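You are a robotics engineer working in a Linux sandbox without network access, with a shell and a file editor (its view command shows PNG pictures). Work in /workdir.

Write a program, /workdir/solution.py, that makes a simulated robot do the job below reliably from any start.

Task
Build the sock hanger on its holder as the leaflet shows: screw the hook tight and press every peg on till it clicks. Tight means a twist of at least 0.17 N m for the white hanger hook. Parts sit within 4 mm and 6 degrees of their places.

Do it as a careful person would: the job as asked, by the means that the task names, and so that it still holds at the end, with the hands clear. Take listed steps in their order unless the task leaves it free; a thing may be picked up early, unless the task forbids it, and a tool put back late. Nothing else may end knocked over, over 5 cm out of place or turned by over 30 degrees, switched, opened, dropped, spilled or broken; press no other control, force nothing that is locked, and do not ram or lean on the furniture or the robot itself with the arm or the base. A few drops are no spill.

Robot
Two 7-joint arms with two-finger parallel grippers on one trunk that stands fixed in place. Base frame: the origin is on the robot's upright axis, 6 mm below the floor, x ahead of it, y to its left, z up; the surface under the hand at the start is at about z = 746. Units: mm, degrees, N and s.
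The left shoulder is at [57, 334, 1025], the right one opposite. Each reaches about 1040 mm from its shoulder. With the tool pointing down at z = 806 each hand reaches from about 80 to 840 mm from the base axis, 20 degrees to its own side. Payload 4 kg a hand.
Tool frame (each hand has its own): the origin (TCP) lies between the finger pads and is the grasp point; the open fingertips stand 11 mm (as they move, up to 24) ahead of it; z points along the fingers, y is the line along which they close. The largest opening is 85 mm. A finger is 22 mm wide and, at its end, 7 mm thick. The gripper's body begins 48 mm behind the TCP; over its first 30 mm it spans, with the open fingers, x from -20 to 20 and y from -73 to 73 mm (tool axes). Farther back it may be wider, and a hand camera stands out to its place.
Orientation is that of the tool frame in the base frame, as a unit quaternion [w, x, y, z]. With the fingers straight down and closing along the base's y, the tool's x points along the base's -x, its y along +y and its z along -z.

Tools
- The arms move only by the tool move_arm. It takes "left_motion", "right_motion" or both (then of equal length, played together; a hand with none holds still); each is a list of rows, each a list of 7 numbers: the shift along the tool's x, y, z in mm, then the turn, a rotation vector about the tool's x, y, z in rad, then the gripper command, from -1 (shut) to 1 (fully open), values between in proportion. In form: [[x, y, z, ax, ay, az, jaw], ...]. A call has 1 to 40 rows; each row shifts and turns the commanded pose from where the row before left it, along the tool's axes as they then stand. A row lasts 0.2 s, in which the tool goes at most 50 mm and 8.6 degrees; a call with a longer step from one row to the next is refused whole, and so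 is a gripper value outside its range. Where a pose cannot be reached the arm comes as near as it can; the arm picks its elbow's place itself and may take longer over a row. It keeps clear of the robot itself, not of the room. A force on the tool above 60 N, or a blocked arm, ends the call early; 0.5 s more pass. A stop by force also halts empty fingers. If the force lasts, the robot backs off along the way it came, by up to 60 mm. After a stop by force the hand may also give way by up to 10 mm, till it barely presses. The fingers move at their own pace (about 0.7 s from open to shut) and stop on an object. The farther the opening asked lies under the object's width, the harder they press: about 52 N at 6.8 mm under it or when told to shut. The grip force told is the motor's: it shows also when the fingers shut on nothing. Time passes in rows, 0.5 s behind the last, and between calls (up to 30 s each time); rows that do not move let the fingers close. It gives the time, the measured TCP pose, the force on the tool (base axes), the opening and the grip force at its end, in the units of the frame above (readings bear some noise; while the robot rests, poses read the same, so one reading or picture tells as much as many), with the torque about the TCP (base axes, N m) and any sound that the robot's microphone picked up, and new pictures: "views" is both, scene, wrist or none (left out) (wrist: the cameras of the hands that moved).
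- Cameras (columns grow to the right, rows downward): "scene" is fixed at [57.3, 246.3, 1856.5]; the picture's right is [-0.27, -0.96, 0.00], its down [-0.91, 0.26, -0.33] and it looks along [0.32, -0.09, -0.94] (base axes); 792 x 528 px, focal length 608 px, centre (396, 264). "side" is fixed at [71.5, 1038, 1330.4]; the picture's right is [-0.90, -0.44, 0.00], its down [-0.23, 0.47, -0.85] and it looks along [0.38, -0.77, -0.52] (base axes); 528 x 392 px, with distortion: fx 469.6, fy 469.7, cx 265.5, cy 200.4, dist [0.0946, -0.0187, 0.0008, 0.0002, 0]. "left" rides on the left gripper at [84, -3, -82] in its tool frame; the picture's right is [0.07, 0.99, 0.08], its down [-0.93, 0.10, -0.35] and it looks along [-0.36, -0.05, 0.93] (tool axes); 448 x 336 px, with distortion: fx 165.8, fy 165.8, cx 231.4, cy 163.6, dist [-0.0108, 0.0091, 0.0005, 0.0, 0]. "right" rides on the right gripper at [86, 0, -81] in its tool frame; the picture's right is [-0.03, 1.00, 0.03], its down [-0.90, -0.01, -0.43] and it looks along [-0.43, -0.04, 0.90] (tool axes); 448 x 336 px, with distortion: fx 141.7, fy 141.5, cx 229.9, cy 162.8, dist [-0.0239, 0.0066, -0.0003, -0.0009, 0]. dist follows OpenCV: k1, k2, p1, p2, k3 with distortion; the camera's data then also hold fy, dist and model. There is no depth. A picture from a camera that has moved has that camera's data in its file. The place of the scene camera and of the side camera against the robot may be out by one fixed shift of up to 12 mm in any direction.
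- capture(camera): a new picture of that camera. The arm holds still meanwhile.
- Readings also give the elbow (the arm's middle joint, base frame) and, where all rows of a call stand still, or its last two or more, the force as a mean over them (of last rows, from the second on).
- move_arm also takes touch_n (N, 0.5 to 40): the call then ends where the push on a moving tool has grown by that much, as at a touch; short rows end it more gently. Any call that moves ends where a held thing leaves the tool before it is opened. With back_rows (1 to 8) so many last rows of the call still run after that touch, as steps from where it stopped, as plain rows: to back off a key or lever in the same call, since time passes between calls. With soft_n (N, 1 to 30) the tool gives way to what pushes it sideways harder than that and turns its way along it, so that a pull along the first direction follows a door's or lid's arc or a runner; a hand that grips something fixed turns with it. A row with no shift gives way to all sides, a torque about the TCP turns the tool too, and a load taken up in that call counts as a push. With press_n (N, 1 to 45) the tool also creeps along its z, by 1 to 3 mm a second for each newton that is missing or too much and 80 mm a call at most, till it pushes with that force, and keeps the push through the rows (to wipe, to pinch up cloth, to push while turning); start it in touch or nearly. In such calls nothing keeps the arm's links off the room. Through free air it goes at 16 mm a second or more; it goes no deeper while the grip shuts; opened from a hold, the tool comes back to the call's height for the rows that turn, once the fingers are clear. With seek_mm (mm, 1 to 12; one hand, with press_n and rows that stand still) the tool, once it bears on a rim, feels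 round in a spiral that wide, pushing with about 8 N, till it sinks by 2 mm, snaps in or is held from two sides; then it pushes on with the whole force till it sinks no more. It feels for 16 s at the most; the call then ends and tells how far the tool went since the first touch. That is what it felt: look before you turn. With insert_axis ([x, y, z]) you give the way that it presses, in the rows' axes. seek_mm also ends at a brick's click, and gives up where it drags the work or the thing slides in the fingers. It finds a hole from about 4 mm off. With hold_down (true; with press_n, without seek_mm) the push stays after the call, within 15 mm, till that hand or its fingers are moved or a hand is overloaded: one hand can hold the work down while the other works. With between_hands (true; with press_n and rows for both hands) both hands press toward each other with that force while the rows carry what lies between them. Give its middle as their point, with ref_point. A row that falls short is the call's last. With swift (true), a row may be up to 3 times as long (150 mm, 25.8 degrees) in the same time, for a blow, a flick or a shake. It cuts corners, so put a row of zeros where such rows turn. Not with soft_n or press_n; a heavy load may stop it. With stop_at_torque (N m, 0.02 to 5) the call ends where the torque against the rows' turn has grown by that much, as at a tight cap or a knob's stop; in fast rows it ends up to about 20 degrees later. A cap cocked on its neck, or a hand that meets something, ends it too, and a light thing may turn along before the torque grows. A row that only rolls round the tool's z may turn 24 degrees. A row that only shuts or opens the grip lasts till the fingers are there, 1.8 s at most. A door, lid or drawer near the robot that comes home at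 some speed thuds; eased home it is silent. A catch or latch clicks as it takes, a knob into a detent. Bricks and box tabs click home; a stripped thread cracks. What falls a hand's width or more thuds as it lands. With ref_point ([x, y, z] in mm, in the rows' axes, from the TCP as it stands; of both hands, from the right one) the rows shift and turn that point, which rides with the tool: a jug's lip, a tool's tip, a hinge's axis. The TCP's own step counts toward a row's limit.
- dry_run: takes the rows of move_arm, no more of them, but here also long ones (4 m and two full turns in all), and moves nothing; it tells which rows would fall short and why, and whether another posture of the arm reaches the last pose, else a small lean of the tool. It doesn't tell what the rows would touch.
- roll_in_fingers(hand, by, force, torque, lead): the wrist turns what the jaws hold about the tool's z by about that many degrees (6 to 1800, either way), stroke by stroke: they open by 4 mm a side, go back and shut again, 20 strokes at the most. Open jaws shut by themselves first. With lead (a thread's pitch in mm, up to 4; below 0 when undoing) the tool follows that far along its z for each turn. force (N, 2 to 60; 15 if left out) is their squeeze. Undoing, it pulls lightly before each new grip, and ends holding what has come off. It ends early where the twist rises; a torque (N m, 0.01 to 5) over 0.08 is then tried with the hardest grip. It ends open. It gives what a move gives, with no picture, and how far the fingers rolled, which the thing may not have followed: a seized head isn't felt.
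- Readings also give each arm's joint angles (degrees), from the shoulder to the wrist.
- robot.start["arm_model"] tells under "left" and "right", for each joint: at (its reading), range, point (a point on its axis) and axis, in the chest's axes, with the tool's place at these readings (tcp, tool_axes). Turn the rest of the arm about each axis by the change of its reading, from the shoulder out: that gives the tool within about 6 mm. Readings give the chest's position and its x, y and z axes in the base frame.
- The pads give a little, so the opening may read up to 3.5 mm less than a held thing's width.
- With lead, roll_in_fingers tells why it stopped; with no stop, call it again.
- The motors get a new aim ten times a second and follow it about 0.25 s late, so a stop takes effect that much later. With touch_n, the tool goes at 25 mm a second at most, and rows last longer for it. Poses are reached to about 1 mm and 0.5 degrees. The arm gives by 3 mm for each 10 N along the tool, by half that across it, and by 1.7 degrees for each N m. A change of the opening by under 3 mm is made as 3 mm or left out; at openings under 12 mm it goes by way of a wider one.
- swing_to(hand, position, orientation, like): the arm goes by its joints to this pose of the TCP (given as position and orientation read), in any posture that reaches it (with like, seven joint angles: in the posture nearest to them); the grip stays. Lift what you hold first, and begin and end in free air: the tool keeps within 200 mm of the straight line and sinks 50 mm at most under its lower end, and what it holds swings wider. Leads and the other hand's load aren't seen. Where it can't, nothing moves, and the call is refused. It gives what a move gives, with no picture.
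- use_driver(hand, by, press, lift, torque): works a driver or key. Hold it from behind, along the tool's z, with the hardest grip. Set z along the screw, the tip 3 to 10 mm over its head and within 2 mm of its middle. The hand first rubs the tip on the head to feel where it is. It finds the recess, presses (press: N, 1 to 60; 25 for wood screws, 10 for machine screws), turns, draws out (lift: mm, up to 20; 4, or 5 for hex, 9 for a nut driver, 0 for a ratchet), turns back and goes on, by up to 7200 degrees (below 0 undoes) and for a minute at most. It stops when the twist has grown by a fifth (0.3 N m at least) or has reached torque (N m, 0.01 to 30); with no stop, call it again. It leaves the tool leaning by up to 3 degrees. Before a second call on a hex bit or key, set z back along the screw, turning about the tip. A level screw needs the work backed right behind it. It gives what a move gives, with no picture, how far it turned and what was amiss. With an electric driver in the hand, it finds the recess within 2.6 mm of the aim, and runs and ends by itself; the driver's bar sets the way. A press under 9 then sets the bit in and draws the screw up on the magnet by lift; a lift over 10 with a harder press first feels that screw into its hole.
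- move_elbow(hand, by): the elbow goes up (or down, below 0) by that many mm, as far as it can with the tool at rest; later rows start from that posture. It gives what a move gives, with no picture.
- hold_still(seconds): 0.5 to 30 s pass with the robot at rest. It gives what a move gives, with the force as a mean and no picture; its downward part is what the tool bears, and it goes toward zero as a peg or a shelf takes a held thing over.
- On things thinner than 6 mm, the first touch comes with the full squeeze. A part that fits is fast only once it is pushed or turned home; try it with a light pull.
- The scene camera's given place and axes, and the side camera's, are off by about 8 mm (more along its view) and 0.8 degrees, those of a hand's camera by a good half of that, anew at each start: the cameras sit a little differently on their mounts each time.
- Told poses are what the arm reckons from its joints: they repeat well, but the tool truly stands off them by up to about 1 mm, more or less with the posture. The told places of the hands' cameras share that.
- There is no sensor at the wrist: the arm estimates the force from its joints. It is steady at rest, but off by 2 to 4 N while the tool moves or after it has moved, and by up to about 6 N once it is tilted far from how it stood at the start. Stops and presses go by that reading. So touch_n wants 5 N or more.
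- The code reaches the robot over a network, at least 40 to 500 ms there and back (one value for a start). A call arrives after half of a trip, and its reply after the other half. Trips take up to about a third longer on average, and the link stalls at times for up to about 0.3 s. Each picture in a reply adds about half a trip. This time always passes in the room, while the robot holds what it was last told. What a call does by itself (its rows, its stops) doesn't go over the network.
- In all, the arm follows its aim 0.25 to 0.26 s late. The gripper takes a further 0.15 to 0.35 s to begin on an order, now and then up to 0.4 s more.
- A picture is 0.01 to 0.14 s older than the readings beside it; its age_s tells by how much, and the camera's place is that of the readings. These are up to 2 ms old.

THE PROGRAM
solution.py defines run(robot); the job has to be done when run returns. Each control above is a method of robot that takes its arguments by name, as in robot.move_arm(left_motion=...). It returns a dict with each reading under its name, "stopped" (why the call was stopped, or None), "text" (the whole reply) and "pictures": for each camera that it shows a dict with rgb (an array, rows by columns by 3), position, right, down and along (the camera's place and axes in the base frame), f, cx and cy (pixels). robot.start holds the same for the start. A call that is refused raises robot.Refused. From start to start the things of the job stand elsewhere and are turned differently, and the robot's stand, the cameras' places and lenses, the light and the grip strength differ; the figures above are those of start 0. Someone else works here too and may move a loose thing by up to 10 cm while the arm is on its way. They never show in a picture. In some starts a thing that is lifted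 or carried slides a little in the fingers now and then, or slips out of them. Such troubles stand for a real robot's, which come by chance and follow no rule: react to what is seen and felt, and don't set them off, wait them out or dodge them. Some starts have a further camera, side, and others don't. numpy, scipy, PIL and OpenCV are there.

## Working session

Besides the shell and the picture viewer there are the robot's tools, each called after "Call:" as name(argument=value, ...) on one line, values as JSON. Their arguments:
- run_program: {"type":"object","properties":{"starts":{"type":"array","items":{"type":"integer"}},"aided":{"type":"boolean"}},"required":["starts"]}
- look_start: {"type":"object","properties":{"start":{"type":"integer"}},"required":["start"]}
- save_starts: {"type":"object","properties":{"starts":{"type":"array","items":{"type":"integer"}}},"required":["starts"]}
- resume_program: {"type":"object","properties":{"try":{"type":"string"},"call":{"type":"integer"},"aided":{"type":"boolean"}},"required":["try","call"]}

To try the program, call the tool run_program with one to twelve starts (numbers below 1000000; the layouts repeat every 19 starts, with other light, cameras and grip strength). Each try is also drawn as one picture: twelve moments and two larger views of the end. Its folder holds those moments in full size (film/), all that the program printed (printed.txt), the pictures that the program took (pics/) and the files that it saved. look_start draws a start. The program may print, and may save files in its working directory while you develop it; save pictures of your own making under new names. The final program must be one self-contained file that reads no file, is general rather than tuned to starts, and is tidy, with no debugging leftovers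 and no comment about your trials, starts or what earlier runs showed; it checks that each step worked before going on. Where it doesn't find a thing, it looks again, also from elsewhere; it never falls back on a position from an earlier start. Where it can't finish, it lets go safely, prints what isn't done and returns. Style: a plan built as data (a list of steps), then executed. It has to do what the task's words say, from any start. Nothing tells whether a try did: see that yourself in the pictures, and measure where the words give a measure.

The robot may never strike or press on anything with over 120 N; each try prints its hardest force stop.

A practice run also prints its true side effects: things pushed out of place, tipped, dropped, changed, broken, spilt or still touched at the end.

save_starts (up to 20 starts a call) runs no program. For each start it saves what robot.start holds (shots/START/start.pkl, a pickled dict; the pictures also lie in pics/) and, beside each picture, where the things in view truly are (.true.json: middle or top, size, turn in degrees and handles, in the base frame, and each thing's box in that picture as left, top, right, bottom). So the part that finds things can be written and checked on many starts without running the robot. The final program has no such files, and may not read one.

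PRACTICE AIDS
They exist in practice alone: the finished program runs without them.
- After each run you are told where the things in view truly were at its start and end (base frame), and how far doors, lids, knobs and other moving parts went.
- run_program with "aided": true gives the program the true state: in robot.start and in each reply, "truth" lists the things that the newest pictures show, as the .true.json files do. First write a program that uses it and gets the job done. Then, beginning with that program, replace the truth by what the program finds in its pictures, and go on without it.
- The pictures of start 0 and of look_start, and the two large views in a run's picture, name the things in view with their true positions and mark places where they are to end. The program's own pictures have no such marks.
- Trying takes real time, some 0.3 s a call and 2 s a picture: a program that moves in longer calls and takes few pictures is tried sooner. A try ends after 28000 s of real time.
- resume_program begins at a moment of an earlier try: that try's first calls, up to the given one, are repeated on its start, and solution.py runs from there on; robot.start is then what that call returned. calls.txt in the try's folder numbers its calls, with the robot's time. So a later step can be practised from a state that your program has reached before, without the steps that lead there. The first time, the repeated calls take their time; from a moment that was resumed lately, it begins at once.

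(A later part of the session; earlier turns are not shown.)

Call:
run_program(starts=[50,51,52,38,40,43], aided=true)

```text
start 50: the program ran to its end; ended at 1464 s after 527 calls; force stops 0; side effects: none; picture: runs/029_start50/film.png
truly, at the start (base frame, mm): teal hanger arm middle [377.0, 243.0, 740.0], turned -9.0 degrees; teal hanger arm middle [389.0, 303.0, 740.0], turned -12.0 degrees; teal hanger arm middle [347.0, 382.0, 740.0], turned 16.0 degrees; teal hanger arm middle [590.0, 260.0, 740.0], turned -166.0 degrees; teal hanger arm middle [591.0, 323.0, 740.0], turned -1.0 degrees; teal hanger arm middle [605.0, 181.0, 740.0], turned -19.0 degrees; white hanger hook middle [615.0, -150.0, 760.0], turned -111.0 degrees; pink sock peg middle [458.0, 522.0, 774.0], turned 139.0 degrees; pink sock peg middle [472.0, -254.0, 774.0], turned -62.0 degrees; pink sock peg middle [449.0, -212.0, 774.0], turned -63.0 degrees; pink sock peg middle [407.0, -235.0, 774.0], turned -63.0 degrees; pink sock peg middle [416.0, 621.0, 774.0], turned 139.0 degrees; pink sock peg middle [421.0, 553.0, 774.0], turned 139.0 degrees; yellow sock peg middle [452.0, 590.0, 774.0], turned 141.0 degrees; yellow sock peg middle [426.0, -170.0, 774.0], turned -62.0 degrees; yellow sock peg middle [384.0, 585.0, 774.0], turned 141.0 degrees
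truly, at the end (base frame, mm): teal hanger arm middle [473.0, 145.0, 826.0], turned 96.0 degrees; teal hanger arm middle [552.0, 36.0, 826.0], turned -24.0 degrees; teal hanger arm middle [544.0, 114.0, 826.0], turned 36.0 degrees; teal hanger arm middle [410.0, 99.0, 826.0], turned 156.0 degrees; teal hanger arm middle [419.0, 22.0, 826.0], turned -144.0 degrees; teal hanger arm middle [491.0, -10.0, 826.0], turned -82.0 degrees; white hanger hook middle [481.0, 68.0, 887.0], turned 135.0 degrees; pink sock peg middle [477.0, 155.0, 801.0], turned 96.0 degrees; pink sock peg middle [403.0, 107.0, 801.0], turned 157.0 degrees; pink sock peg middle [477.0, 17.0, 750.0], turned -178.0 degrees; pink sock peg middle [407.0, -235.0, 774.0], turned -63.0 degrees; pink sock peg middle [407.0, 20.0, 801.0], turned -143.0 degrees; pink sock peg middle [556.0, 115.0, 801.0], turned 37.0 degrees; yellow sock peg middle [452.0, 590.0, 774.0], turned 141.0 degrees; yellow sock peg middle [426.0, -170.0, 774.0], turned -62.0 degrees; yellow sock peg middle [384.0, 585.0, 774.0], turned 141.0 degrees
Could not press on inner peg 5 yet: the right hand was stopped: stopped in row 7 (right hand): the held thing left the tool; the c
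Could not press on inner peg 5 yet: no hand can get at the loose peg
Could not press on inner peg 5 yet: no hand can get at the loose peg
Could not press on inner peg 5 yet: no hand can get at the loose peg
Could not press on inner peg 5 yet: no hand can get at the loose peg
Not done: press on inner peg 5; press on inner peg 6; square the hanger for the outer pegs; press on outer peg 1; press on outer p

start 51: the program ran to its end; ended at 1528 s after 810 calls; force stops 0; side effects: none; picture: runs/029_start51/film.png
truly, at the start (base frame, mm): teal hanger arm middle [489.0, 55.0, 757.0], turned -21.0 degrees; teal hanger arm middle [505.0, 115.0, 757.0], turned 3.0 degrees; teal hanger arm middle [495.0, 206.0, 757.0], turned -17.0 degrees; teal hanger arm middle [725.0, 89.0, 757.0], turned -33.0 degrees; teal hanger arm middle [597.0, 188.0, 757.0], turned 88.0 degrees; teal hanger arm middle [865.0, 238.0, 757.0], turned -7.0 degrees; white hanger hook middle [665.0, -377.0, 777.0], turned -108.0 degrees; pink sock peg middle [609.0, -385.0, 792.0], turned -74.0 degrees; pink sock peg middle [586.0, -290.0, 792.0], turned -74.0 degrees; pink sock peg middle [471.0, 368.0, 792.0], turned -117.0 degrees; pink sock peg middle [561.0, -397.0, 792.0], turned -74.0 degrees; pink sock peg middle [536.0, 393.0, 792.0], turned -114.0 degrees; pink sock peg middle [516.0, 348.0, 792.0], turned -114.0 degrees; yellow sock peg middle [538.0, -301.0, 792.0], turned -76.0 degrees; yellow sock peg middle [451.0, 323.0, 792.0], turned -116.0 degrees; yellow sock peg middle [491.0, 413.0, 792.0], turned -116.0 degrees
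truly, at the end (base frame, mm): teal hanger arm middle [580.0, -148.0, 844.0], turned -144.0 degrees; teal hanger arm middle [654.0, -180.0, 844.0], turned -82.0 degrees; teal hanger arm middle [637.0, -22.0, 844.0], turned 95.0 degrees; teal hanger arm middle [571.0, -70.0, 844.0], turned 157.0 degrees; teal hanger arm middle [708.0, -54.0, 844.0], turned 37.0 degrees; teal hanger arm middle [717.0, -132.0, 844.0], turned -23.0 degrees; white hanger hook middle [644.0, -101.0, 907.0], turned -119.0 degrees; pink sock peg middle [651.0, -191.0, 819.0], turned -82.0 degrees; pink sock peg middle [569.0, -151.0, 819.0], turned -143.0 degrees; pink sock peg middle [563.0, -62.0, 819.0], turned 154.0 degrees; pink sock peg middle [725.0, -140.0, 819.0], turned -23.0 degrees; pink sock peg middle [719.0, -51.0, 819.0], turned 37.0 degrees; pink sock peg middle [641.0, -11.0, 819.0], turned 94.0 degrees; yellow sock peg middle [535.0, -176.0, 819.0], turned -143.0 degrees; yellow sock peg middle [524.0, -46.0, 819.0], turned 156.0 degrees; yellow sock peg middle [752.0, -25.0, 819.0], turned 36.0 degrees
The hanger is built.

start 52: the program ran to its end; ended at 1218 s after 540 calls; force stops 0; side effects: none; picture: runs/029_start52/film.png
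truly, at the start (base frame, mm): teal hanger arm middle [662.0, 182.0, 760.0], turned -12.0 degrees; teal hanger arm middle [586.0, 263.0, 760.0], turned 7.0 degrees; teal hanger arm middle [478.0, 148.0, 760.0], turned -87.0 degrees; teal hanger arm middle [758.0, 333.0, 760.0], turned 171.0 degrees; teal hanger arm middle [439.0, 341.0, 760.0], turned 58.0 degrees; teal hanger arm middle [772.0, 186.0, 760.0], turned 92.0 degrees; white hanger hook middle [548.0, -334.0, 782.0], turned 116.0 degrees; pink sock peg middle [590.0, 405.0, 798.0], turned 118.0 degrees; pink sock peg middle [770.0, -283.0, 798.0], turned -101.0 degrees; pink sock peg middle [568.0, 331.0, 798.0], turned 118.0 degrees; pink sock peg middle [760.0, -337.0, 798.0], turned -101.0 degrees; pink sock peg middle [696.0, -380.0, 798.0], turned -101.0 degrees; pink sock peg middle [750.0, -390.0, 798.0], turned -101.0 degrees; yellow sock peg middle [706.0, -326.0, 798.0], turned -101.0 degrees; yellow sock peg middle [616.0, 357.0, 798.0], turned 118.0 degrees; yellow sock peg middle [717.0, -273.0, 798.0], turned -101.0 degrees
truly, at the end (base frame, mm): teal hanger arm middle [543.0, 19.0, 857.0], turned 156.0 degrees; teal hanger arm middle [703.0, -53.0, 857.0], turned -25.0 degrees; teal hanger arm middle [633.0, -104.0, 857.0], turned -83.0 degrees; teal hanger arm middle [551.0, -67.0, 857.0], turned -145.0 degrees; teal hanger arm middle [695.0, 35.0, 857.0], turned 35.0 degrees; teal hanger arm middle [614.0, 72.0, 857.0], turned 95.0 degrees; white hanger hook middle [623.0, -16.0, 926.0], turned 87.0 degrees; pink sock peg middle [707.0, 37.0, 829.0], turned 34.0 degrees; pink sock peg middle [538.0, -69.0, 829.0], turned -145.0 degrees; pink sock peg middle [618.0, 84.0, 829.0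], turned 96.0 degrees; pink sock peg middle [629.0, -116.0, 829.0], turned -83.0 degrees; pink sock peg middle [534.0, 28.0, 829.0], turned 158.0 degrees; pink sock peg middle [711.0, -63.0, 829.0], turned -25.0 degrees; yellow sock peg middle [635.0, -163.0, 829.0], turned -81.0 degrees; yellow sock peg middle [491.0, 47.0, 829.0], turned 156.0 degrees; yellow sock peg middle [499.0, -96.0, 829.0], turned -143.0 degrees
The hanger is built.

start 38: the program ran to its end; ended at 1380 s after 501 calls; force stops 1, the hardest at 63 N; side effects: hanger hub tipped; picture: runs/029_start38/film.png
truly, at the start (base frame, mm): teal hanger arm middle [283.0, 176.0, 757.0], turned -99.0 degrees; teal hanger arm middle [337.0, 344.0, 757.0], turned 180.0 degrees; teal hanger arm middle [392.0, 396.0, 757.0], turned 3.0 degrees; teal hanger arm middle [648.0, 334.0, 757.0], turned 7.0 degrees; teal hanger arm middle [611.0, 246.0, 757.0], turned -25.0 degrees; teal hanger arm middle [609.0, 445.0, 757.0], turned 62.0 degrees; white hanger hook middle [328.0, 587.0, 778.0], turned 58.0 degrees; yellow sock peg middle [653.0, -97.0, 794.0], turned -119.0 degrees; yellow sock peg middle [399.0, -66.0, 794.0], turned -101.0 degrees; yellow sock peg middle [337.0, -108.0, 794.0], turned -101.0 degrees; yellow sock peg middle [379.0, -170.0, 794.0], turned -101.0 degrees; yellow sock peg middle [628.0, -144.0, 794.0], turned -119.0 degrees; yellow sock peg middle [347.0, -56.0, 794.0], turned -101.0 degrees; pink sock peg middle [607.0, -72.0, 794.0], turned -119.0 degrees; pink sock peg middle [389.0, -118.0, 794.0], turned -101.0 degrees; pink sock peg middle [581.0, -119.0, 794.0], turned -119.0 degrees
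truly, at the end (base frame, mm): teal hanger arm middle [429.0, 72.0, 849.0], turned -96.0 degrees; teal hanger arm middle [382.0, 208.0, 820.0], turned 137.0 degrees; teal hanger arm middle [375.0, 127.0, 811.0], turned -155.0 degrees; teal hanger arm middle [499.0, 192.0, 909.0], turned 30.0 degrees; teal hanger arm middle [493.0, 104.0, 898.0], turned -44.0 degrees; teal hanger arm middle [442.0, 242.0, 869.0], turned 87.0 degrees; white hanger hook middle [396.0, 154.0, 914.0], turned -91.0 degrees; yellow sock peg middle [653.0, -97.0, 794.0], turned -119.0 degrees; yellow sock peg middle [399.0, -66.0, 794.0], turned -101.0 degrees; yellow sock peg middle [337.0, -108.0, 794.0], turned -101.0 degrees; yellow sock peg middle [352.0, 126.0, 768.0], turned -172.0 degrees; yellow sock peg middle [628.0, -144.0, 794.0], turned -119.0 degrees; yellow sock peg middle [347.0, -56.0, 794.0], turned -101.0 degrees; pink sock peg middle [607.0, -72.0, 794.0], turned -119.0 degrees; pink sock peg middle [389.0, -118.0, 794.0], turned -101.0 degrees; pink sock peg middle [581.0, -119.0, 794.0], turned -119.0 degrees
Could not fit arm 3 yet: the fingers shut to 0.0 mm, which is not the arm's width
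Could not fit arm 3 yet: the arm or a thing near it is not where it was seen
Could not press on inner peg 1 yet: the peg has left the fingers
Could not press on inner peg 1 yet: the left hand was stopped: stopped in row 3 (left hand): the held thing left the tool; the com
Could not press on inner peg 1 yet: the left hand was stopped: stopped in row 2 (left hand): the force on the tool passed its limi
Could not press on inner peg 1 yet: the left hand was stopped: stopped in row 3 (left hand): the held thing left the tool; the com
Could not press on inner peg 1 yet: the right hand was stopped: stopped in row 3 (right hand): the arm was blocked; the commanded
Not done: press on inner peg 1; press on inner peg 2; press on inner peg 3; press on inner peg 4; press on inner peg 5; press on i

start 40: the program ran to its end; ended at 705 s after 226 calls; force stops 0; side effects: none; picture: runs/029_start40/film.png
truly, at the start (base frame, mm): teal hanger arm middle [346.0, 400.0, 749.0], turned 84.0 degrees; teal hanger arm middle [406.0, 327.0, 749.0], turned -94.0 degrees; teal hanger arm middle [372.0, 187.0, 749.0], turned 177.0 degrees; teal hanger arm middle [276.0, -18.0, 749.0], turned -100.0 degrees; teal hanger arm middle [523.0, 203.0, 749.0], turned -25.0 degrees; teal hanger arm middle [573.0, 314.0, 749.0], turned -33.0 degrees; white hanger hook middle [541.0, 407.0, 769.0], turned -12.0 degrees; yellow sock peg middle [305.0, -215.0, 785.0], turned -98.0 degrees; yellow sock peg middle [432.0, -135.0, 785.0], turned -60.0 degrees; yellow sock peg middle [481.0, -223.0, 785.0], turned -60.0 degrees; yellow sock peg middle [351.0, -270.0, 785.0], turned -96.0 degrees; yellow sock peg middle [476.0, -110.0, 785.0], turned -60.0 degrees; yellow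 sock peg middle [300.0, -266.0, 785.0], turned -96.0 degrees; pink sock peg middle [295.0, -316.0, 785.0], turned -97.0 degrees; pink sock peg middle [356.0, -220.0, 785.0], turned -97.0 degrees; pink sock peg middle [525.0, -199.0, 785.0], turned -61.0 degrees
truly, at the end (base frame, mm): teal hanger arm middle [346.0, 400.0, 749.0], turned 84.0 degrees; teal hanger arm middle [406.0, 327.0, 749.0], turned -94.0 degrees; teal hanger arm middle [307.0, 248.0, 749.0], turned 174.0 degrees; teal hanger arm middle [425.0, -42.0, 839.0], turned -95.0 degrees; teal hanger arm middle [528.0, 238.0, 744.0], turned -34.0 degrees; teal hanger arm middle [574.0, 315.0, 749.0], turned -35.0 degrees; white hanger hook middle [541.0, 407.0, 769.0], turned -12.0 degrees; yellow sock peg middle [305.0, -215.0, 785.0], turned -98.0 degrees; yellow sock peg middle [432.0, -135.0, 785.0], turned -60.0 degrees; yellow sock peg middle [481.0, -223.0, 785.0], turned -60.0 degrees; yellow sock peg middle [351.0, -270.0, 785.0], turned -96.0 degrees; yellow sock peg middle [476.0, -110.0, 785.0], turned -60.0 degrees; yellow sock peg middle [300.0, -266.0, 785.0], turned -96.0 degrees; pink sock peg middle [295.0, -316.0, 785.0], turned -97.0 degrees; pink sock peg middle [356.0, -220.0, 785.0], turned -97.0 degrees; pink sock peg middle [525.0, -199.0, 785.0], turned -61.0 degrees
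Could not fit arm 1 yet: the arm or a thing near it is not where it was seen
Could not fit arm 2 yet: the left hand was stopped: stopped (left hand): the held thing left the tool; the commanded pose is now t
Could not fit arm 2 yet: the left hand was stopped: stopped (left hand): the held thing left the tool; the commanded pose is now t
Could not fit arm 2 yet: it found no way there; nothing moved
Could not fit arm 2 yet: it found no way there; nothing moved
Could not fit arm 2 yet: it found no way there; nothing moved
Not done: fit arm 2; fit arm 3; fit arm 4; fit arm 5; fit arm 6; set the hook on the hub; screw the hook tight; square the hanger

start 43: the program ran to its end; ended at 1565 s after 768 calls; force stops 0; side effects: none; picture: runs/029_start43/film.png
truly, at the start (base frame, mm): teal hanger arm middle [352.0, 130.0, 747.0], turned -12.0 degrees; teal hanger arm middle [421.0, 81.0, 747.0], turned 6.0 degrees; teal hanger arm middle [429.0, 249.0, 747.0], turned 79.0 degrees; teal hanger arm middle [365.0, 246.0, 747.0], turned 76.0 degrees; teal hanger arm middle [527.0, 98.0, 747.0], turned 60.0 degrees; teal hanger arm middle [469.0, 222.0, 747.0], turned -92.0 degrees; white hanger hook middle [534.0, 289.0, 768.0], turned -56.0 degrees; yellow sock peg middle [456.0, -374.0, 783.0], turned -87.0 degrees; yellow sock peg middle [341.0, -340.0, 783.0], turned -96.0 degrees; yellow sock peg middle [454.0, -324.0, 783.0], turned -87.0 degrees; yellow sock peg middle [336.0, -390.0, 783.0], turned -96.0 degrees; yellow sock peg middle [409.0, -427.0, 783.0], turned -87.0 degrees; yellow sock peg middle [331.0, -440.0, 783.0], turned -96.0 degrees; pink sock peg middle [403.0, -327.0, 783.0], turned -87.0 degrees; pink sock peg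 middle [286.0, -385.0, 783.0], turned -96.0 degrees; pink sock peg middle [406.0, -377.0, 783.0], turned -87.0 degrees
truly, at the end (base frame, mm): teal hanger arm middle [495.0, -125.0, 837.0], turned -34.0 degrees; teal hanger arm middle [421.0, -160.0, 837.0], turned -95.0 degrees; teal hanger arm middle [502.0, -46.0, 836.0], turned 25.0 degrees; teal hanger arm middle [437.0, 2.0, 837.0], turned 84.0 degrees; teal hanger arm middle [362.0, -32.0, 837.0], turned 145.0 degrees; teal hanger arm middle [354.0, -112.0, 837.0], turned -156.0 degrees; white hanger hook middle [428.0, -79.0, 900.0], turned -28.0 degrees; yellow sock peg middle [356.0, -22.0, 811.0], turned 146.0 degrees; yellow sock peg middle [415.0, -170.0, 811.0], turned -94.0 degrees; yellow sock peg middle [442.0, 12.0, 811.0], turned 85.0 degrees; yellow sock peg middle [501.0, -135.0, 811.0], turned -34.0 degrees; yellow sock peg middle [343.0, -113.0, 811.0], turned -155.0 degrees; yellow sock peg middle [514.0, -46.0, 811.0], turned 26.0 degrees; pink sock peg middle [303.0, -131.0, 811.0], turned -156.0 degrees; pink sock peg middle [412.0, -213.0, 811.0], turned -95.0 degrees; pink sock peg middle [553.0, -28.0, 811.0], turned 25.0 degrees
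The hanger is built.
```

```bash
cd /workdir; awk '/STEP fit arm 2 0/,/Not done/' runs/029_start40/out.txt | grep -v '^  pic' | cut -c1-175 | sed 's/  */ /g; s/, /,/g' | head -120
```

```text
STEP fit arm 2 0 cpu 33 call 73
 > choose left at [522.9,202.7,749.4] to [415.9,31.4,829.0] hub tilt 0 w 8
 210 move l [427 -42 904] err [-0.0,-0.0,-0.5] 0.2 F[-3.6,-0.2,-0.4] Tz -0.16 gap 19.5 
 211 move l [427 -42 938] err [0.4,0.5,-0.0] 0.1 F[-3.6,-0.1,-0.2] Tz -0.18 gap 19.5 
 211-214 swing l [501 213 916] by 38 dq 0 err 0.7 gap 19.5 [28,28,20,96,-11,58,-160] 
 215 move l [501 213 811] err [0.5,-0.1,-0.4] 0.1 F[-0.9,1.5,-0.2] Tz 0.2 gap 19.5 
 > confirm true[-1.2,0.2,-0.3] 0 t0 [1.1,0.2,-0.0,0.2,0.1,-0.2] q0.97 [-0.0,-0.1,0.0,0.4,-0.0,-0.3] q0.78
 218 move l [502 213 766] err [-0.5,0.1,-0.5] 0.4 F[0.2,-0.3,2.4] Tz 0.05 gap 19.5 touch_n=9 
 219 move l [502 213 766] err [0.0,0.0,0.0] 0.1 F[0.3,-0.5,2.4] Tz 0.06 gap 8.0 
 221 move l [502 213 791] err [-0.2,0.5,0.3] 0.4 F[-0.2,2.1,-1.4] Tz 0.05 gap 8.0 
 222 move l [502 213 816] err [0.7,0.6,0.2] 0.4 F[-0.2,1.7,-2.2] Tz 0.05 gap 8.0 
 223 move l [502 213 921] err [0.2,0.2,1.1] 0.3 F[-0.6,0.5,0.8] Tz 0.01 gap 8.0 
 223-225 swing l [380 14 941] by 87 dq 71 err 187.3 gap 0.0 [44,25,0,95,0,60,-70] stopped (left hand): the held thing left the tool; the commanded pose is now the meas
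Could not fit arm 2 yet: the left hand was stopped: stopped (left hand): the held thing left the tool; the commanded pose is now the measured one
 227 move l [485 168 975] err [0.6,-0.2,0.0] 0.2 F[-0.4,1.5,-0.7] Tz -0.06 gap 0.0 
 229 move l [ 486 168 1020] err [0.1,0.6,-0.7] 0.1 F[-1.3,0.2,-0.1] Tz -0.11 gap 0.0 
STEP fit arm 2 1 cpu 36 call 86
 230 move l [ 486 169 1020] err [0.1,0.3,-0.7] 0.1 F[-1.3,0.2,-0.1] Tz -0.1 gap 85.0 
 230-245 swing l [557 244 934] by 279 dq 3 err 0.4 gap 85.0 [-7,49,0,65,-28,92,135] 
 245-249 swing l [424 228 934] by 72 dq 1 err 0.6 gap 85.0 [-45,13,-41,137,-67,23,115] 
 249-256 swing l [312 133 892] by 117 dq 2 err 0.4 gap 85.0 [8,17,-20,123,-12,43,-2] 
 256-263 swing l [410 87 969] by 119 dq 0 err 0.4 gap 85.0 [61,22,0,109,44,61,-120] 
 264 move l [410 87 934] err [-0.1,0.2,-0.5] 0.2 F[-3.9,1.4,0.4] Tz -0.18 gap 85.0 
 264-267 swing l [512 53 946] by 58 dq 3 err 0.2 gap 85.0 [44,51,0,53,22,98,-153] 
 > search_round [500.8,149.3,828.8] [] arm true[0.4,-0.2,0.6] 0 t90 False
 > choose left at [493.1,171.6,744.5] to [294.5,192.0,968.3] holder tilt 117 w 17
 279 move l [512 53 946] err [-0.1,-0.1,0.2] 0.2 F[-4.7,0.0,1.4] Tz -0.36 gap 28.5 
 279-292 swing l [434 230 900] by 231 dq 5 err 0.4 gap 28.5 [34,15,36,128,-45,32,79] 
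 293 move l [434 230 830] err [-1.2,0.5,0.2] 0.4 F[0.6,0.0,2.6] Tz -0.04 gap 28.5 
 297 move l [458 206 768] err [-1.5,0.5,-0.1] 0.4 F[-2.9,-0.6,2.2] Tz 0.18 gap 28.5 touch_n=11 
 299 move l [456 207 768] err [0.0,0.0,0.1] 0.0 F[-3.0,-0.7,2.7] Tz 0.19 gap 21.1 
 302 move l [466 214 810] err [0.4,-0.5,-0.4] 0.4 F[0.3,1.2,3.9] Tz -0.01 gap 21.1 touch_n=11 
 304 move l [ 466 214 1054] err [-0.7,1.7,0.4] 0.2 F[-0.7,0.0,2.5] Tz -0.1 gap 21.1 
 305 move l [ 466 214 1054] err [-0.3,-0.6,0.3] 0.2 F[-0.8,0.2,2.9] Tz 0.01 gap 21.1 
 305-306 swing l [305 205 898] by 49 dq 37 err 168.7 gap 0.0 [-14,40,-4,112,-32,78,64] stopped (left hand): the held thing left the tool; the commanded pose is now the 
Could not fit arm 2 yet: the left hand was stopped: stopped (left hand): the held thing left the tool; the commanded pose is now the measured one
 308 move l [ 441 221 1046] err [-1.6,-1.3,2.4] 0.4 F[0.9,0.3,0.2] Tz -0.05 gap 0.0 
 310 move l [ 440 219 1093] err [0.1,0.2,0.2] 0.0 F[0.8,0.7,-0.4] Tz -0.13 gap 0.0 
STEP fit arm 2 2 cpu 47 call 108
 312 move l [ 440 219 1093] err [0.1,0.0,-0.1] 0.1 F[1.0,0.8,-0.4] Tz -0.15 gap 85.0 
 312-317 swing l [565 243 934] by 97 dq 0 err 0.4 gap 85.0 [-4,60,-11,42,-11,110,144] 
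 317-322 swing l [440 289 934] by 76 dq 1 err 0.6 gap 85.0 [-24,21,0,118,-47,57,130] 
 322-329 swing l [278 299 878] by 129 dq 0 err 0.3 gap 85.0 [-6,16,-25,129,15,50,0] 
 329-336 swing l [363 170 934] by 130 dq 2 err 0.4 gap 85.0 [13,11,-50,140,75,44,-129] 
 336-340 swing l [458 75 934] by 67 dq 2 err 0.5 gap 85.0 [50,45,0,73,28,89,-138] 
 > search_round [472.3,183.8,828.8] [] arm true[-0.6,-4.3,-2.8] 180 t90 False
 > choose left at [538.5,308.2,749.1] to [294.5,-128.0,1068.3] holder tilt 55 w 17
 352 move l [457 75 934] err [0.1,0.2,0.2] 0.0 F[-5.4,0.4,-1.7] Tz -0.31 gap 27.5 
 352-356 swing l [488 345 830] by 54 dq 3 err 0.5 gap 27.5 [-2,33,0,107,0,40,-140] 
 359 move l [488 345 768] err [0.2,-0.0,0.5] 0.1 F[0.0,0.2,3.1] Tz 0.1 gap 27.5 touch_n=11 
 361 move l [489 345 768] err [0.1,0.0,0.2] 0.1 F[0.1,0.3,3.3] Tz 0.11 gap 21.1 
 364 move l [480 337 810] err [0.1,-0.0,0.1] 0.4 F[-0.8,0.3,-0.8] Tz -0.02 gap 21.1 touch_n=11 
 365 move l [481 337 845] err [0.3,0.0,0.3] 0.1 F[-0.2,0.8,0.6] Tz -0.1 gap 21.1 
 365-375 swing l [ 412 -179 1088] by 152 dq 2 err 0.8 gap 21.1 [31,39,0,67,-56,82,13] 
 376 move r [ 400 -406 1146] err [0.0,0.0,-0.4] 0.1 F[0.0,0.9,0.8] Tz 0.04 gap 85.0 
 376-382 swing r [ 250 -252 1149] by 98 dq 1 err 0.4 gap 85.0 [-56,-31,12,132,-45,99,111] 
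 382-385 swing(2,) r [ 105 -226 1076] by 59 dq 0 err 0.2 gap 85.0 [-12,-26,9,130,-22,100,52] 
Could not fit arm 2 yet: it found no way there; nothing moved
 387 move l [ 411 -179 1137] err [0.8,0.1,1.0] 0.2 F[0.9,1.1,0.2] Tz -0.18 gap 21.1 
 387-390 swing r [ 400 -406 1146] by 46 dq 2 err 0.5 gap 85.0 [-13,5,0,83,0,92,13] 
 390-400 swing l [483 280 858] by 156 dq 1 err 0.3 gap 21.1 [7,29,0,106,0,44,-149] 
 401 move l [483 280 823] err [-0.7,0.5,-0.7] 0.2 F[-1.9,-1.1,0.8] Tz 0.12 gap 21.1 
 408 move l [483 280 768] err [-0.1,-0.1,0.7] 0.2 F[-3.3,-1.1,1.5] Tz 0.09 gap 21.1 touch_n=6 
 > lower False [-0.1,-3.7,-2.4,-0.1,0.1,0.1]
 409 move l [482 280 769] err [-0.1,-0.3,0.4] 0.4 F[-3.7,-0.8,0.8] Tz 0.11 gap 32.0 
 411 move l [482 280 814] err [-0.4,-0.5,-0.1] 0.3 F[-2.4,1.6,0.3] Tz -0.07 gap 32.0 
 413 move l [482 279 859] err [0.5,0.3,0.5] 0.2 F[-1.6,-0.3,1.0] Tz 0.06 gap 32.0 
STEP fit arm 2 3 cpu 59 call 137
 414 move l [483 280 859] err [0.4,0.2,0.2] 0.1 F[-1.6,-0.3,1.0] Tz 0.05 gap 85.0 
 414-430 swing l [594 334 855] by 291 dq 2 err 0.3 gap 85.0 [-14,63,0,50,-24,97,143] 
 430-434 swing l [460 325 855] by 81 dq 1 err 0.3 gap 85.0 [-27,29,0,131,-76,38,147] 
 435 move l [460 325 890] err [-0.2,-0.4,0.0] 0.5 F[-0.5,1.7,2.7] Tz -0.2 gap 85.0 
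 435-442 swing l [359 244 849] by 118 dq 0 err 0.6 gap 85.0 [7,24,0,121,-13,45,18] 
 442-448 swing l [464 178 904] by 119 dq 1 err 0.5 gap 85.0 [41,25,0,112,42,48,-101] 
 450 move l [464 178 869] err [-0.5,0.0,-0.0] 0.5 F[-2.4,0.2,2.5] Tz -0.06 gap 85.0 
 450-453 swing l [564 137 855] by 66 dq 0 err 0.9 gap 85.0 [34,63,0,48,24,98,-142] 
 > search_round [532.6,242.7,749.8] [] arm true[0.1,0.7,-0.7] 0 t90 False
 > choose left at [532.3,242.5,744.8] to [405.5,-32.0,968.3] holder tilt 84 w 17
 469 move l [563 137 854] err [0.1,-0.2,0.5] 0.1 F[-2.5,0.6,0.3] Tz -0.15 gap 28.5 
 469-478 swing l [555 219 819] by 166 dq 1 err 0.4 gap 28.5 [12,41,0,92,0,47,25] 
 481 move l [555 219 765] err [-0.3,-0.3,0.1] 0.5 F[-1.6,-0.3,2.9] Tz 0.05 gap 28.5 touch_n=11 
 483 move l [555 219 765] err [0.2,0.0,0.1] 0.0 F[-2.0,0.0,3.0] Tz -0.07 gap 12.8 
 485 move l [555 219 799] err [0.2,0.4,-0.2] 0.2 F[-1.0,0.3,-0.7] Tz 0.01 gap 12.8 touch_n=11 
 487 move l [555 220 974] err [0.0,0.5,-0.5] 0.0 F[-2.2,1.3,1.3] Tz 0.1 gap 12.8 
 487-492 swing l [376 122 914] by 67 dq 1 err 0.5 gap 12.5 [8,40,0,94,-31,82,-42] 
 492-496 swing l [334 34 976] by 68 dq 0 err 1.0 gap 12.5 [4,49,0,109,-62,94,-110] 
 497 move r [ 400 -406 1146] err [-0.4,0.1,0.1] 0.1 F[1.1,0.7,1.7] Tz -0.14 gap 85.0 
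 497-501 swing r [ 262 -79 1075] by 63 dq 2 err 0.6 gap 85.0 [46,-26,-9,134,9,29,-17] 
 501-505 swing r [ 262 -142 991] by 74 dq 3 err 0.3 gap 85.0 [16,-9,-5,129,-25,52,59] 
 505-510 swing r [ 345 -136 1049] by 74 dq 0 err 0.3 gap 85.0 [-12,8,0,125,-56,74,132] 
 510-517 swing r [ 171 -197 955] by 132 dq 2 err 0.2 gap 85.0 [47,12,0,120,-1,77,0] 
 517-521 swing(2,) r [ 235 -160 978] by 66 dq 1 err 0.3 gap 85.0 [76,14,-1,118,26,78,-66] 
 521-524 swing(1,) r [ 246 -87 1008] by 33 dq 3 err 0.6 gap 85.0 [91,14,-1,117,40,78,-99] 
Could not fit arm 2 yet: it found no way there; nothing moved
 526 move l [ 334 34 1026] err [0.0,0.3,0.8] 0.2 F[1.0,-0.8,-0.8] Tz -0.4 gap 12.5 
 526-533 swing r [ 400 -406 1146] by 112 dq 6 err 0.7 gap 85.0 [-13,5,0,83,0,92,13] 
 533-542 swing l [555 220 923] by 140 dq 1 err 0.7 gap 12.5 [12,33,0,85,0,62,25] 
 543 move l [555 220 818] err [-0.8,-0.3,0.3] 0.3 F[-0.4,1.2,1.3] Tz 0.0 gap 12.5 
 550 move l [555 220 763] err [0.1,0.2,2.2] 0.3 F[-3.0,1.7,1.6] Tz 0.08 gap 12.5 touch_n=6 stopped in row 28 (left hand): the force on 
 > lower True [-0.0,2.7,0.3,-0.0,0.2,0.1]
 552 move l [555 220 765] err [0.0,0.0,0.1] 0.0 F[-2.7,1.6,1.0] Tz 0.07 gap 23.2 
 553 move l [555 220 810] err [-0.5,0.0,-0.1] 0.0 F[-1.6,0.7,-0.8] Tz -0.07 gap 23.2 
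 555 move l [555 220 855] err [-0.4,-0.2,0.1] 0.2 F[-1.5,0.8,0.8] Tz -0.13 gap 23.2 
STEP fit arm 2 4 cpu 73 call 174
 557 move l [555 220 855] err [-0.2,-0.1,0.1] 0.0 F[-1.6,1.0,0.7] Tz -0.13 gap 85.0 
 557-563 swing l [568 347 850] by 115 dq 3 err 0.4 gap 85.0 [-19,55,0,68,-29,84,140] 
 563-567 swing l [466 301 868] by 60 dq 1 err 0.7 gap 85.0 [-14,22,0,128,-59,28,102] 
 568 move l [466 302 903] err [0.1,-0.2,-0.5] 0.3 F[-2.3,0.4,2.7] Tz 0.01 gap 85.0 
 568-579 swing l [483 156 929] by 198 dq 1 err 0.3 gap 85.0 [43,32,0,96,35,66,-106] 
 580 move l [483 156 859] err [0.3,0.5,0.5] 0.4 F[-1.7,0.7,-0.1] Tz -0.19 gap 85.0 
 580-583 swing l [564 151 862] by 45 dq 1 err 0.8 gap 85.0 [32,56,0,58,22,89,-157] 
 > search_round [532.8,242.9,744.7] [] arm true[0.2,1.2,0.0] -0 t90 False
 > choose left at [532.7,243.0,745.2] to [405.5,-32.0,968.3] holder tilt 84 w 17
 598 move l [564 152 862] err [0.0,-0.1,0.1] 0.2 F[-3.2,-0.3,-1.0] Tz -0.13 gap 28.5 
 598-608 swing l [555 220 819] by 181 dq 1 err 0.6 gap 28.5 [12,41,0,92,0,47,25] 
 611 move l [555 220 765] err [0.0,-0.2,0.5] 0.2 F[-3.1,2.1,1.4] Tz 0.04 gap 28.5 touch_n=11 
 612 move l [555 220 766] err [0.0,0.0,0.1] 0.1 F[-3.1,2.0,2.3] Tz 0.05 gap 12.8 
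 614 move l [555 220 799] err [0.2,0.6,0.3] 0.4 F[-1.1,2.1,0.1] Tz -0.05 gap 12.8 touch_n=11 
 616 move l [555 220 975] err [-0.1,0.8,-0.1] 0.1 F[-1.2,0.0,3.0] Tz 0.07 gap 12.5 
 616-621 swing l [376 122 914] by 67 dq 0 err 0.1 gap 12.5 [8,40,0,94,-31,82,-42] 
```

```bash
cd /workdir && cat > lq.sh <<'E'
# lq.sh run from to : compact log between two patterns, look swings left out
awk "/$2/,/$3/" /workdir/runs/$1/out.txt | python -c "
import sys,re
L=sys.stdin.read().split('\n'); o=[]
for l in L:
    if 'gap 85' in l and 'stopped' not in l: continue
    if l.startswith('  pic'):
        o[-1]+=' #'+l.split()[1]; continue
    l=re.sub(r' Tz \S+| by \d+ dq \d( err \S+)|; the commanded.*| \(\w+ hand\)|cpu \d+ ','',l)
    if 'touch' not in l and 'stopped' not in l: l=re.sub(r' err \[.*?\] \S+| \[(-?\d+, ){6}-?\d+\]','',l)
    o.append(re.sub(' +',' ',l).replace(', ',',')[:150])
print('\n'.join(o))"
E
sh lq.sh 029_start38 'STEP press on inner peg 1 0' 'Not done' | head -130
```

```text
STEP press on inner peg 1 0 call 359
 > choose left at [378.0,-171.4,793.6] to [368.4,112.7,868.3] arm tilt 0 w 20
 932 move l [ 449 172 1048] F[1.5,1.4,-0.4] gap 31.6 
 932-934 swing l [ 380 -171 892] gap 31.6  #66
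 > confirm true[0.6,0.0,0.4] 1 t0 [1.5,-1.8,0.0,0.1,0.0,-1.7] q0.77
 938 move l [ 381 -169 847] err [0.8,0.2,0.2] 0.4 F[1.9,1.1,3.1] gap 31.6 touch_n=9 
 939 move l [ 382 -169 848] F[2.0,1.1,3.3] gap 20.0 
 941 move l [ 381 -169 872] F[1.2,1.7,-1.6] gap 20.0 
 942 move l [ 381 -169 947] F[1.5,0.9,-0.6] gap 20.0 
 942-947 swing l [367 115 978] gap 20.0 
 949 move l [365 120 902] F[1.2,0.1,1.4] gap 20.0 
 950 move l [367 115 892] F[0.9,1.1,2.2] gap 20.0  #67
 > sight_load true[0.6,0.6,1.1] 1 t1 [0.1,-0.4,0.0,-0.0,0.5,-0.0] q0.74
 > sight skew 0.1 true[0.3,-0.4,-0.5] -0 t0 [0.4,-0.1,0.1] q0.98
 953 move l [368 115 873] err [0.8,-0.1,11.7] 0.2 F[0.9,1.0,1.2] gap 20.0 touch_n=6 stopped in row 7: the force on t
 954 move l [368 115 890] F[0.8,0.4,-0.2] gap 20.0 
 956 move l [366 115 873] err [-0.3,-0.7,13.6] 0.2 F[1.6,0.6,0.9] gap 20.0 touch_n=6 stopped in row 6: the force on t
 957 move l [366 114 892] F[1.1,0.5,-0.5] gap 11.9 
 959 move l [369 116 873] err [-2.3,-0.3,19.1] 0.4 F[-1.3,-1.4,0.7] gap 11.1 touch_n=6 stopped in row 5: the force on t
 960 move l [367 116 897] F[-2.9,-1.2,-0.9] gap 10.8 
 962 move l [368 114 873] err [0.3,0.1,19.1] 0.2 F[0.1,0.1,2.1] gap 10.8 touch_n=6 stopped in row 7: the force on t
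 963 move l [368 114 897] F[-0.2,-0.1,-0.9] gap 10.8 
 965 move l [368 117 873] err [-1.0,-0.4,19.6] 0.4 F[-1.3,-1.4,2.1] gap 10.8 touch_n=6 stopped in row 6: the force on t
 966 move l [367 117 898] F[-3.3,-2.4,-1.6] gap 10.8 
 968 move l [369 115 873] err [-1.0,-0.1,19.6] 0.2 F[0.5,-0.3,0.5] gap 10.8 touch_n=6 stopped in row 7: the force on t
 970 move l [368 114 898] F[1.3,0.4,-1.4] gap 10.8 
 972 move l [366 116 873] err [0.5,-0.2,19.3] 0.2 F[1.1,0.3,2.1] gap 10.8 touch_n=6 stopped in row 7: the force on t
 > lower False [0.6,-1.0,14.3,0.2,-0.0,-0.2]
 973 move l [368 115 892] F[2.1,0.5,1.2] gap 10.8  #68 #69 #70
 > sight_load true[2.7,0.1,-12.3] 8 t7 [0.1,0.1,0.0,-0.0,0.1,-0.0] q0.21 [1.0,0.0,-0.1,-0.0,0.8,-0.0] q0.23 [-0.2,0.0,-0.2,0.0,-0.1,0.0] q0.15
 > sight skew -1.4 true[-0.1,0.3,-0.5] -0 t1 [1.0,0.2,-1.4] q0.88
 995 move l [367 118 873] err [-0.6,-0.6,19.8] 0.3 F[-0.7,-2.6,1.4] gap 10.0 touch_n=6 stopped in row 4: the force on t
 996 move l [366 118 898] F[-0.2,-0.2,-1.5] gap 10.0 
 998 move l [366 117 873] err [1.6,1.0,21.4] 0.5 F[1.9,0.7,2.2] gap 0.0 touch_n=6 stopped in row 3: the held thing
 999 move l [367 118 899] F[0.7,0.7,-1.2] gap 0.0 
 1000 move l [369 119 873] err [0.2,-0.7,20.6] 0.2 F[1.3,1.5,1.1] gap 0.0 touch_n=6 stopped in row 6: the force on t
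 1002 move l [369 118 899] F[0.5,1.3,-1.0] gap 0.0 
 1004 move l [367 116 873] err [0.3,0.3,20.6] 0.4 F[2.2,0.2,1.6] gap 0.0 touch_n=6 stopped in row 7: the force on t
 1005 move l [367 117 899] F[2.1,1.0,-0.1] gap 0.0 
 1007 move l [367 120 873] err [-0.0,-0.2,20.7] 0.3 F[1.2,0.6,2.0] gap 0.0 touch_n=6 stopped in row 7: the force on t
 1008 move l [367 120 899] F[1.7,1.2,-0.9] gap 0.0 
 1010 move l [368 117 873] err [0.5,0.4,20.5] 0.3 F[1.3,0.9,0.8] gap 0.0 touch_n=6 stopped in row 7: the force on t
 1011 move l [369 118 898] F[1.3,0.8,-0.3] gap 0.0 
 1014 move l [366 119 873] err [-0.3,-0.3,20.8] 0.6 F[1.4,1.1,2.1] gap 0.0 touch_n=6 stopped in row 7: the force on t
 > lower False [1.2,-1.4,15.7,-0.2,0.4,-0.3]
 1015 move l [368 115 892] F[-0.2,2.8,4.4] gap 0.0 
 > sight_load ? AttributeError("'NoneType' object has no attribute 'tool'")
Could not press on inner peg 1 yet: the peg has left the fingers
 1018 move l [367 115 993] F[1.5,0.3,-1.8] gap 0.0 
 1020 move l [ 367 116 1037] F[1.3,0.7,-1.8] gap 0.0 
STEP press on inner peg 1 1 call 408
 1022 move l [ 367 116 1037] F[1.3,0.7,-1.7] gap 84.8 
 1022-1036 swing l [372 245 929] gap 84.8  #71
 1036-1050 swing l [329 201 965] gap 84.8  #72
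 1050-1063 swing l [261 76 946] gap 84.8  #73
 1063-1067 swing l [379 5 946] gap 84.8  #74
 > search_round [365.8,117.5,835.9] [] peg true[1.1,1.1,0.9] -1 t3 False
 > choose left at [364.2,115.4,825.1] to [371.3,208.9,868.3] arm tilt 0 w 13
 1074 move l [379 6 946] F[-1.2,1.7,-1.1] gap 24.0 
 1074-1081 swing l [366 114 927] gap 24.0  #75
 > confirm true[0.3,1.2,0.8] -0 t3 [0.4,0.8,0.0,1.1,-0.0,-0.4] q0.85
 1085 move l [366 114 882] err [0.7,0.2,-0.2] 0.5 F[0.9,0.4,1.4] gap 24.0 touch_n=9 
 1086 move l [367 114 882] F[0.9,0.4,1.6] gap 12.7 
 1088 move l [366 114 907] F[8.8,3.0,-15.2] gap 12.7 
 1089 move l [366 114 907] F[15.8,6.0,-25.3] gap 12.7 
 1090 move l [366 114 907] F[23.4,10.1,-29.7] gap 12.7 
 1091 move l [366 114 982] err [-8.7,-6.2,-1.9] 1.3 F[1.7,0.3,-0.6] gap 0.0 stopped in row 3: the held thing
Could not press on inner peg 1 yet: the left hand was stopped: stopped in row 3: the held thing left the tool
 1094 move l [ 357 108 1080] F[2.1,-0.1,-0.7] gap 0.0 
 1096 move l [ 357 108 1125] F[1.7,-0.1,0.3] gap 0.0 
STEP press on inner peg 1 2 call 428 #76 #77 #78 #79
 > search_round [353.2,107.6,835.9] [] peg true[-0.5,1.9,-2.5] 22 t3 False
 > choose left at [364.4,114.2,828.4] to [368.1,115.3,868.3] arm tilt 12 w 20
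 1149 move l [305 6 945] F[0.7,3.0,0.1] gap 31.6 
 1149-1163 swing l [367 116 962] gap 31.6 
 1164 move l [367 116 927] F[1.1,-1.0,1.5] gap 31.6  #80
 > confirm true[0.4,2.2,-2.5] 21 t3 [0.0,-0.9,-0.0,-0.3,-0.0,0.9] q0.53
 1168 move l [367 117 882] err [0.2,1.0,0.0] 0.2 F[1.3,-0.3,1.1] gap 31.6 touch_n=9 
 1169 move l [367 118 882] F[1.3,0.0,1.0] gap 20.0 
 1171 move l [367 117 907] F[8.9,4.0,-14.9] gap 20.0 
 1172 move l [367 117 907] F[16.1,8.3,-23.8] gap 20.0 
 1173 move l [367 117 907] F[21.6,12.2,-28.5] gap 20.0 
 1174 move l [367 117 982] err [3.1,2.2,-68.8] 0.5 F[2.0,0.0,0.3] gap 0.0 stopped in row 2: the force on t
Could not press on inner peg 1 yet: the left hand was stopped: stopped in row 2: the force on the tool passed its limit at 63 N (the readings are from
 1177 move l [ 370 119 1013] F[1.4,-0.1,-0.4] gap 0.0 
 1179 move l [ 370 120 1057] F[1.0,0.8,-1.0] gap 0.0 
STEP press on inner peg 1 3 call 451 #81 #82 #83 #84
 > search_round [367.4,117.5,835.9] [] peg true[-0.0,0.4,1.3] 5 t3 False
 > choose left at [365.8,114.2,824.7] to [449.8,62.4,868.3] arm tilt 0 w 20
 1236 move l [352 6 945] F[0.9,3.4,-1.5] gap 31.6 
 1236-1249 swing l [365 115 923] gap 31.3  #85
 > confirm true[1.0,0.8,1.3] 4 t3 [0.5,-0.9,0.0,0.2,-0.0,1.6] q0.60
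 1253 move l [366 116 878] err [-0.4,0.3,-0.3] 0.1 F[1.8,0.2,3.4] gap 31.3 touch_n=9 
 1254 move l [365 117 878] F[1.8,0.2,3.7] gap 20.5 
 1256 move l [366 116 903] F[7.2,3.0,-14.6] gap 20.5 
 1257 move l [366 116 903] F[14.1,9.0,-20.9] gap 20.5 
 1258 move l [366 116 903] F[19.3,11.0,-24.9] gap 20.5 
 1259 move l [366 116 978] err [-6.5,-6.8,3.8] 1.7 F[1.3,-0.3,-0.6] gap 0.0 stopped in row 3: the held thing
Could not press on inner peg 1 yet: the left hand was stopped: stopped in row 3: the held thing left the tool
 1262 move l [ 359 110 1082] F[1.8,2.0,-1.5] gap 0.0 
 1264 move l [ 359 109 1128] F[1.4,0.9,-0.2] gap 0.0 
STEP press on inner peg 1 4 call 472
 1266 move l [ 359 110 1128] F[1.4,0.9,-0.2] gap 84.8 
 1266-1279 swing l [370 234 929] gap 84.8  #86
 1279-1293 swing l [325 191 965] gap 84.8  #87
 1293-1306 swing l [253 68 946] gap 84.8  #88
 1306-1310 swing l [369 -6 946] gap 84.8  #89
 > search_round [359.2,106.9,835.9] [] peg true[-0.2,0.2,1.2] 5 t3 False
 > choose right at [368.9,118.2,824.8] to [368.1,115.3,868.3] arm tilt 0 w 13
 1318 move r [ 401 -400 1146] F[-2.8,-1.4,-3.6] gap 24.0 
 1319 move l [369 -6 981] F[0.6,3.0,-1.3] gap 84.8 
 1319-1329 swing l [ 400 618 1146] gap 84.8 
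 1329-1333 swing r [368 115 926] gap 24.0  #90
 > confirm true[0.2,-0.3,1.2] 4 t3 [-0.4,-0.5,-0.0,-0.1,-0.0,1.7] q0.76
 1336 move r [368 115 881] err [-0.5,-0.6,-0.2] 0.2 F[-2.2,0.1,-2.3] gap 24.0 touch_n=9 
 1338 move r [368 114 881] F[-2.2,0.2,-2.2] gap 12.7 
 1339 move r [368 115 906] F[5.4,3.3,-16.7] gap 12.7 
 1340 move r [368 115 906] F[12.9,7.7,-24.5] gap 12.7 
 1341 move r [368 115 906] F[19.0,10.0,-30.2] gap 13.2 
 1343 move r [368 115 981] err [5.8,2.4,-75.2] 4.3 F[0.2,-0.2,-6.9] gap 12.7 stopped in row 3: the arm was b
Could not press on inner peg 1 yet: the right hand was stopped: stopped in row 3: the arm was blocked
 1346 move r [ 374 117 1006] err [0.1,-8.2,-127.4] 9.2 F[-3.6,-3.0,-8.8] gap 12.7 stopped in row 9: the arm was b
 1346-1347 swing r [368 114 981] gap 12.7 
 1359 move r [368 114 876] err [-0.4,0.2,12.6] 1.4 F[-1.9,-1.2,-0.5] gap 12.7 touch_n=6 stopped in row 11: the force on
 1370 move r [367 114 889] err [-6.0,1.4,-31.3] 3.9 F[-3.6,-1.5,-3.4] gap 12.7 press_n=10 seek_mm=4 stopped in row 5: it sank and b
 > lower False [5.5,-0.9,-23.7,-3.4,3.8,-1.3]
 1371 move r [361 116 858] F[-3.2,-1.7,-3.8] gap 23.5 
 1374 move r [361 116 902] F[-2.2,-0.7,-3.1] gap 23.5 
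 1376 move r [361 116 947] F[-1.5,-2.7,-2.2] gap 23.5 
 1376-1380 swing r [ 400 -400 1146] gap 23.5 
```

```bash
cd /workdir && awk '/STEP press on inner peg 1 0/,/STEP press on inner peg 1 1/' runs/029_start38/out.txt | grep -n heard | cut -c1-200; grep -h heard runs/029*/out.txt | sed 's/.*heard/heard/' | sort | uniq -c; ls runs/029_start40/film | head -20; python - <<'E'
import cv2,glob,numpy as np
f=sorted(glob.glob('/workdir/runs/029_start40/film/*'))
ims=[cv2.imread(x) for x in f]; print([i.shape for i in ims])
E
```

```text
     40 heard: snap
      2 heard: thud
      1 heard: thud, thud
00_0s.png
01_27s.png
02_61s.png
03_84s.png
04_140s.png
05_199s.png
06_263s.png
07_317s.png
08_400s.png
09_478s.png
10_598s.png
11_705s.png
[(400, 640, 3), (400, 640, 3), (400, 640, 3), (400, 640, 3), (400, 640, 3), (400, 640, 3), (400, 640, 3), (400, 640, 3), (400, 640, 3), (400, 640, 3), (400, 640, 3), (400, 640, 3)]
```

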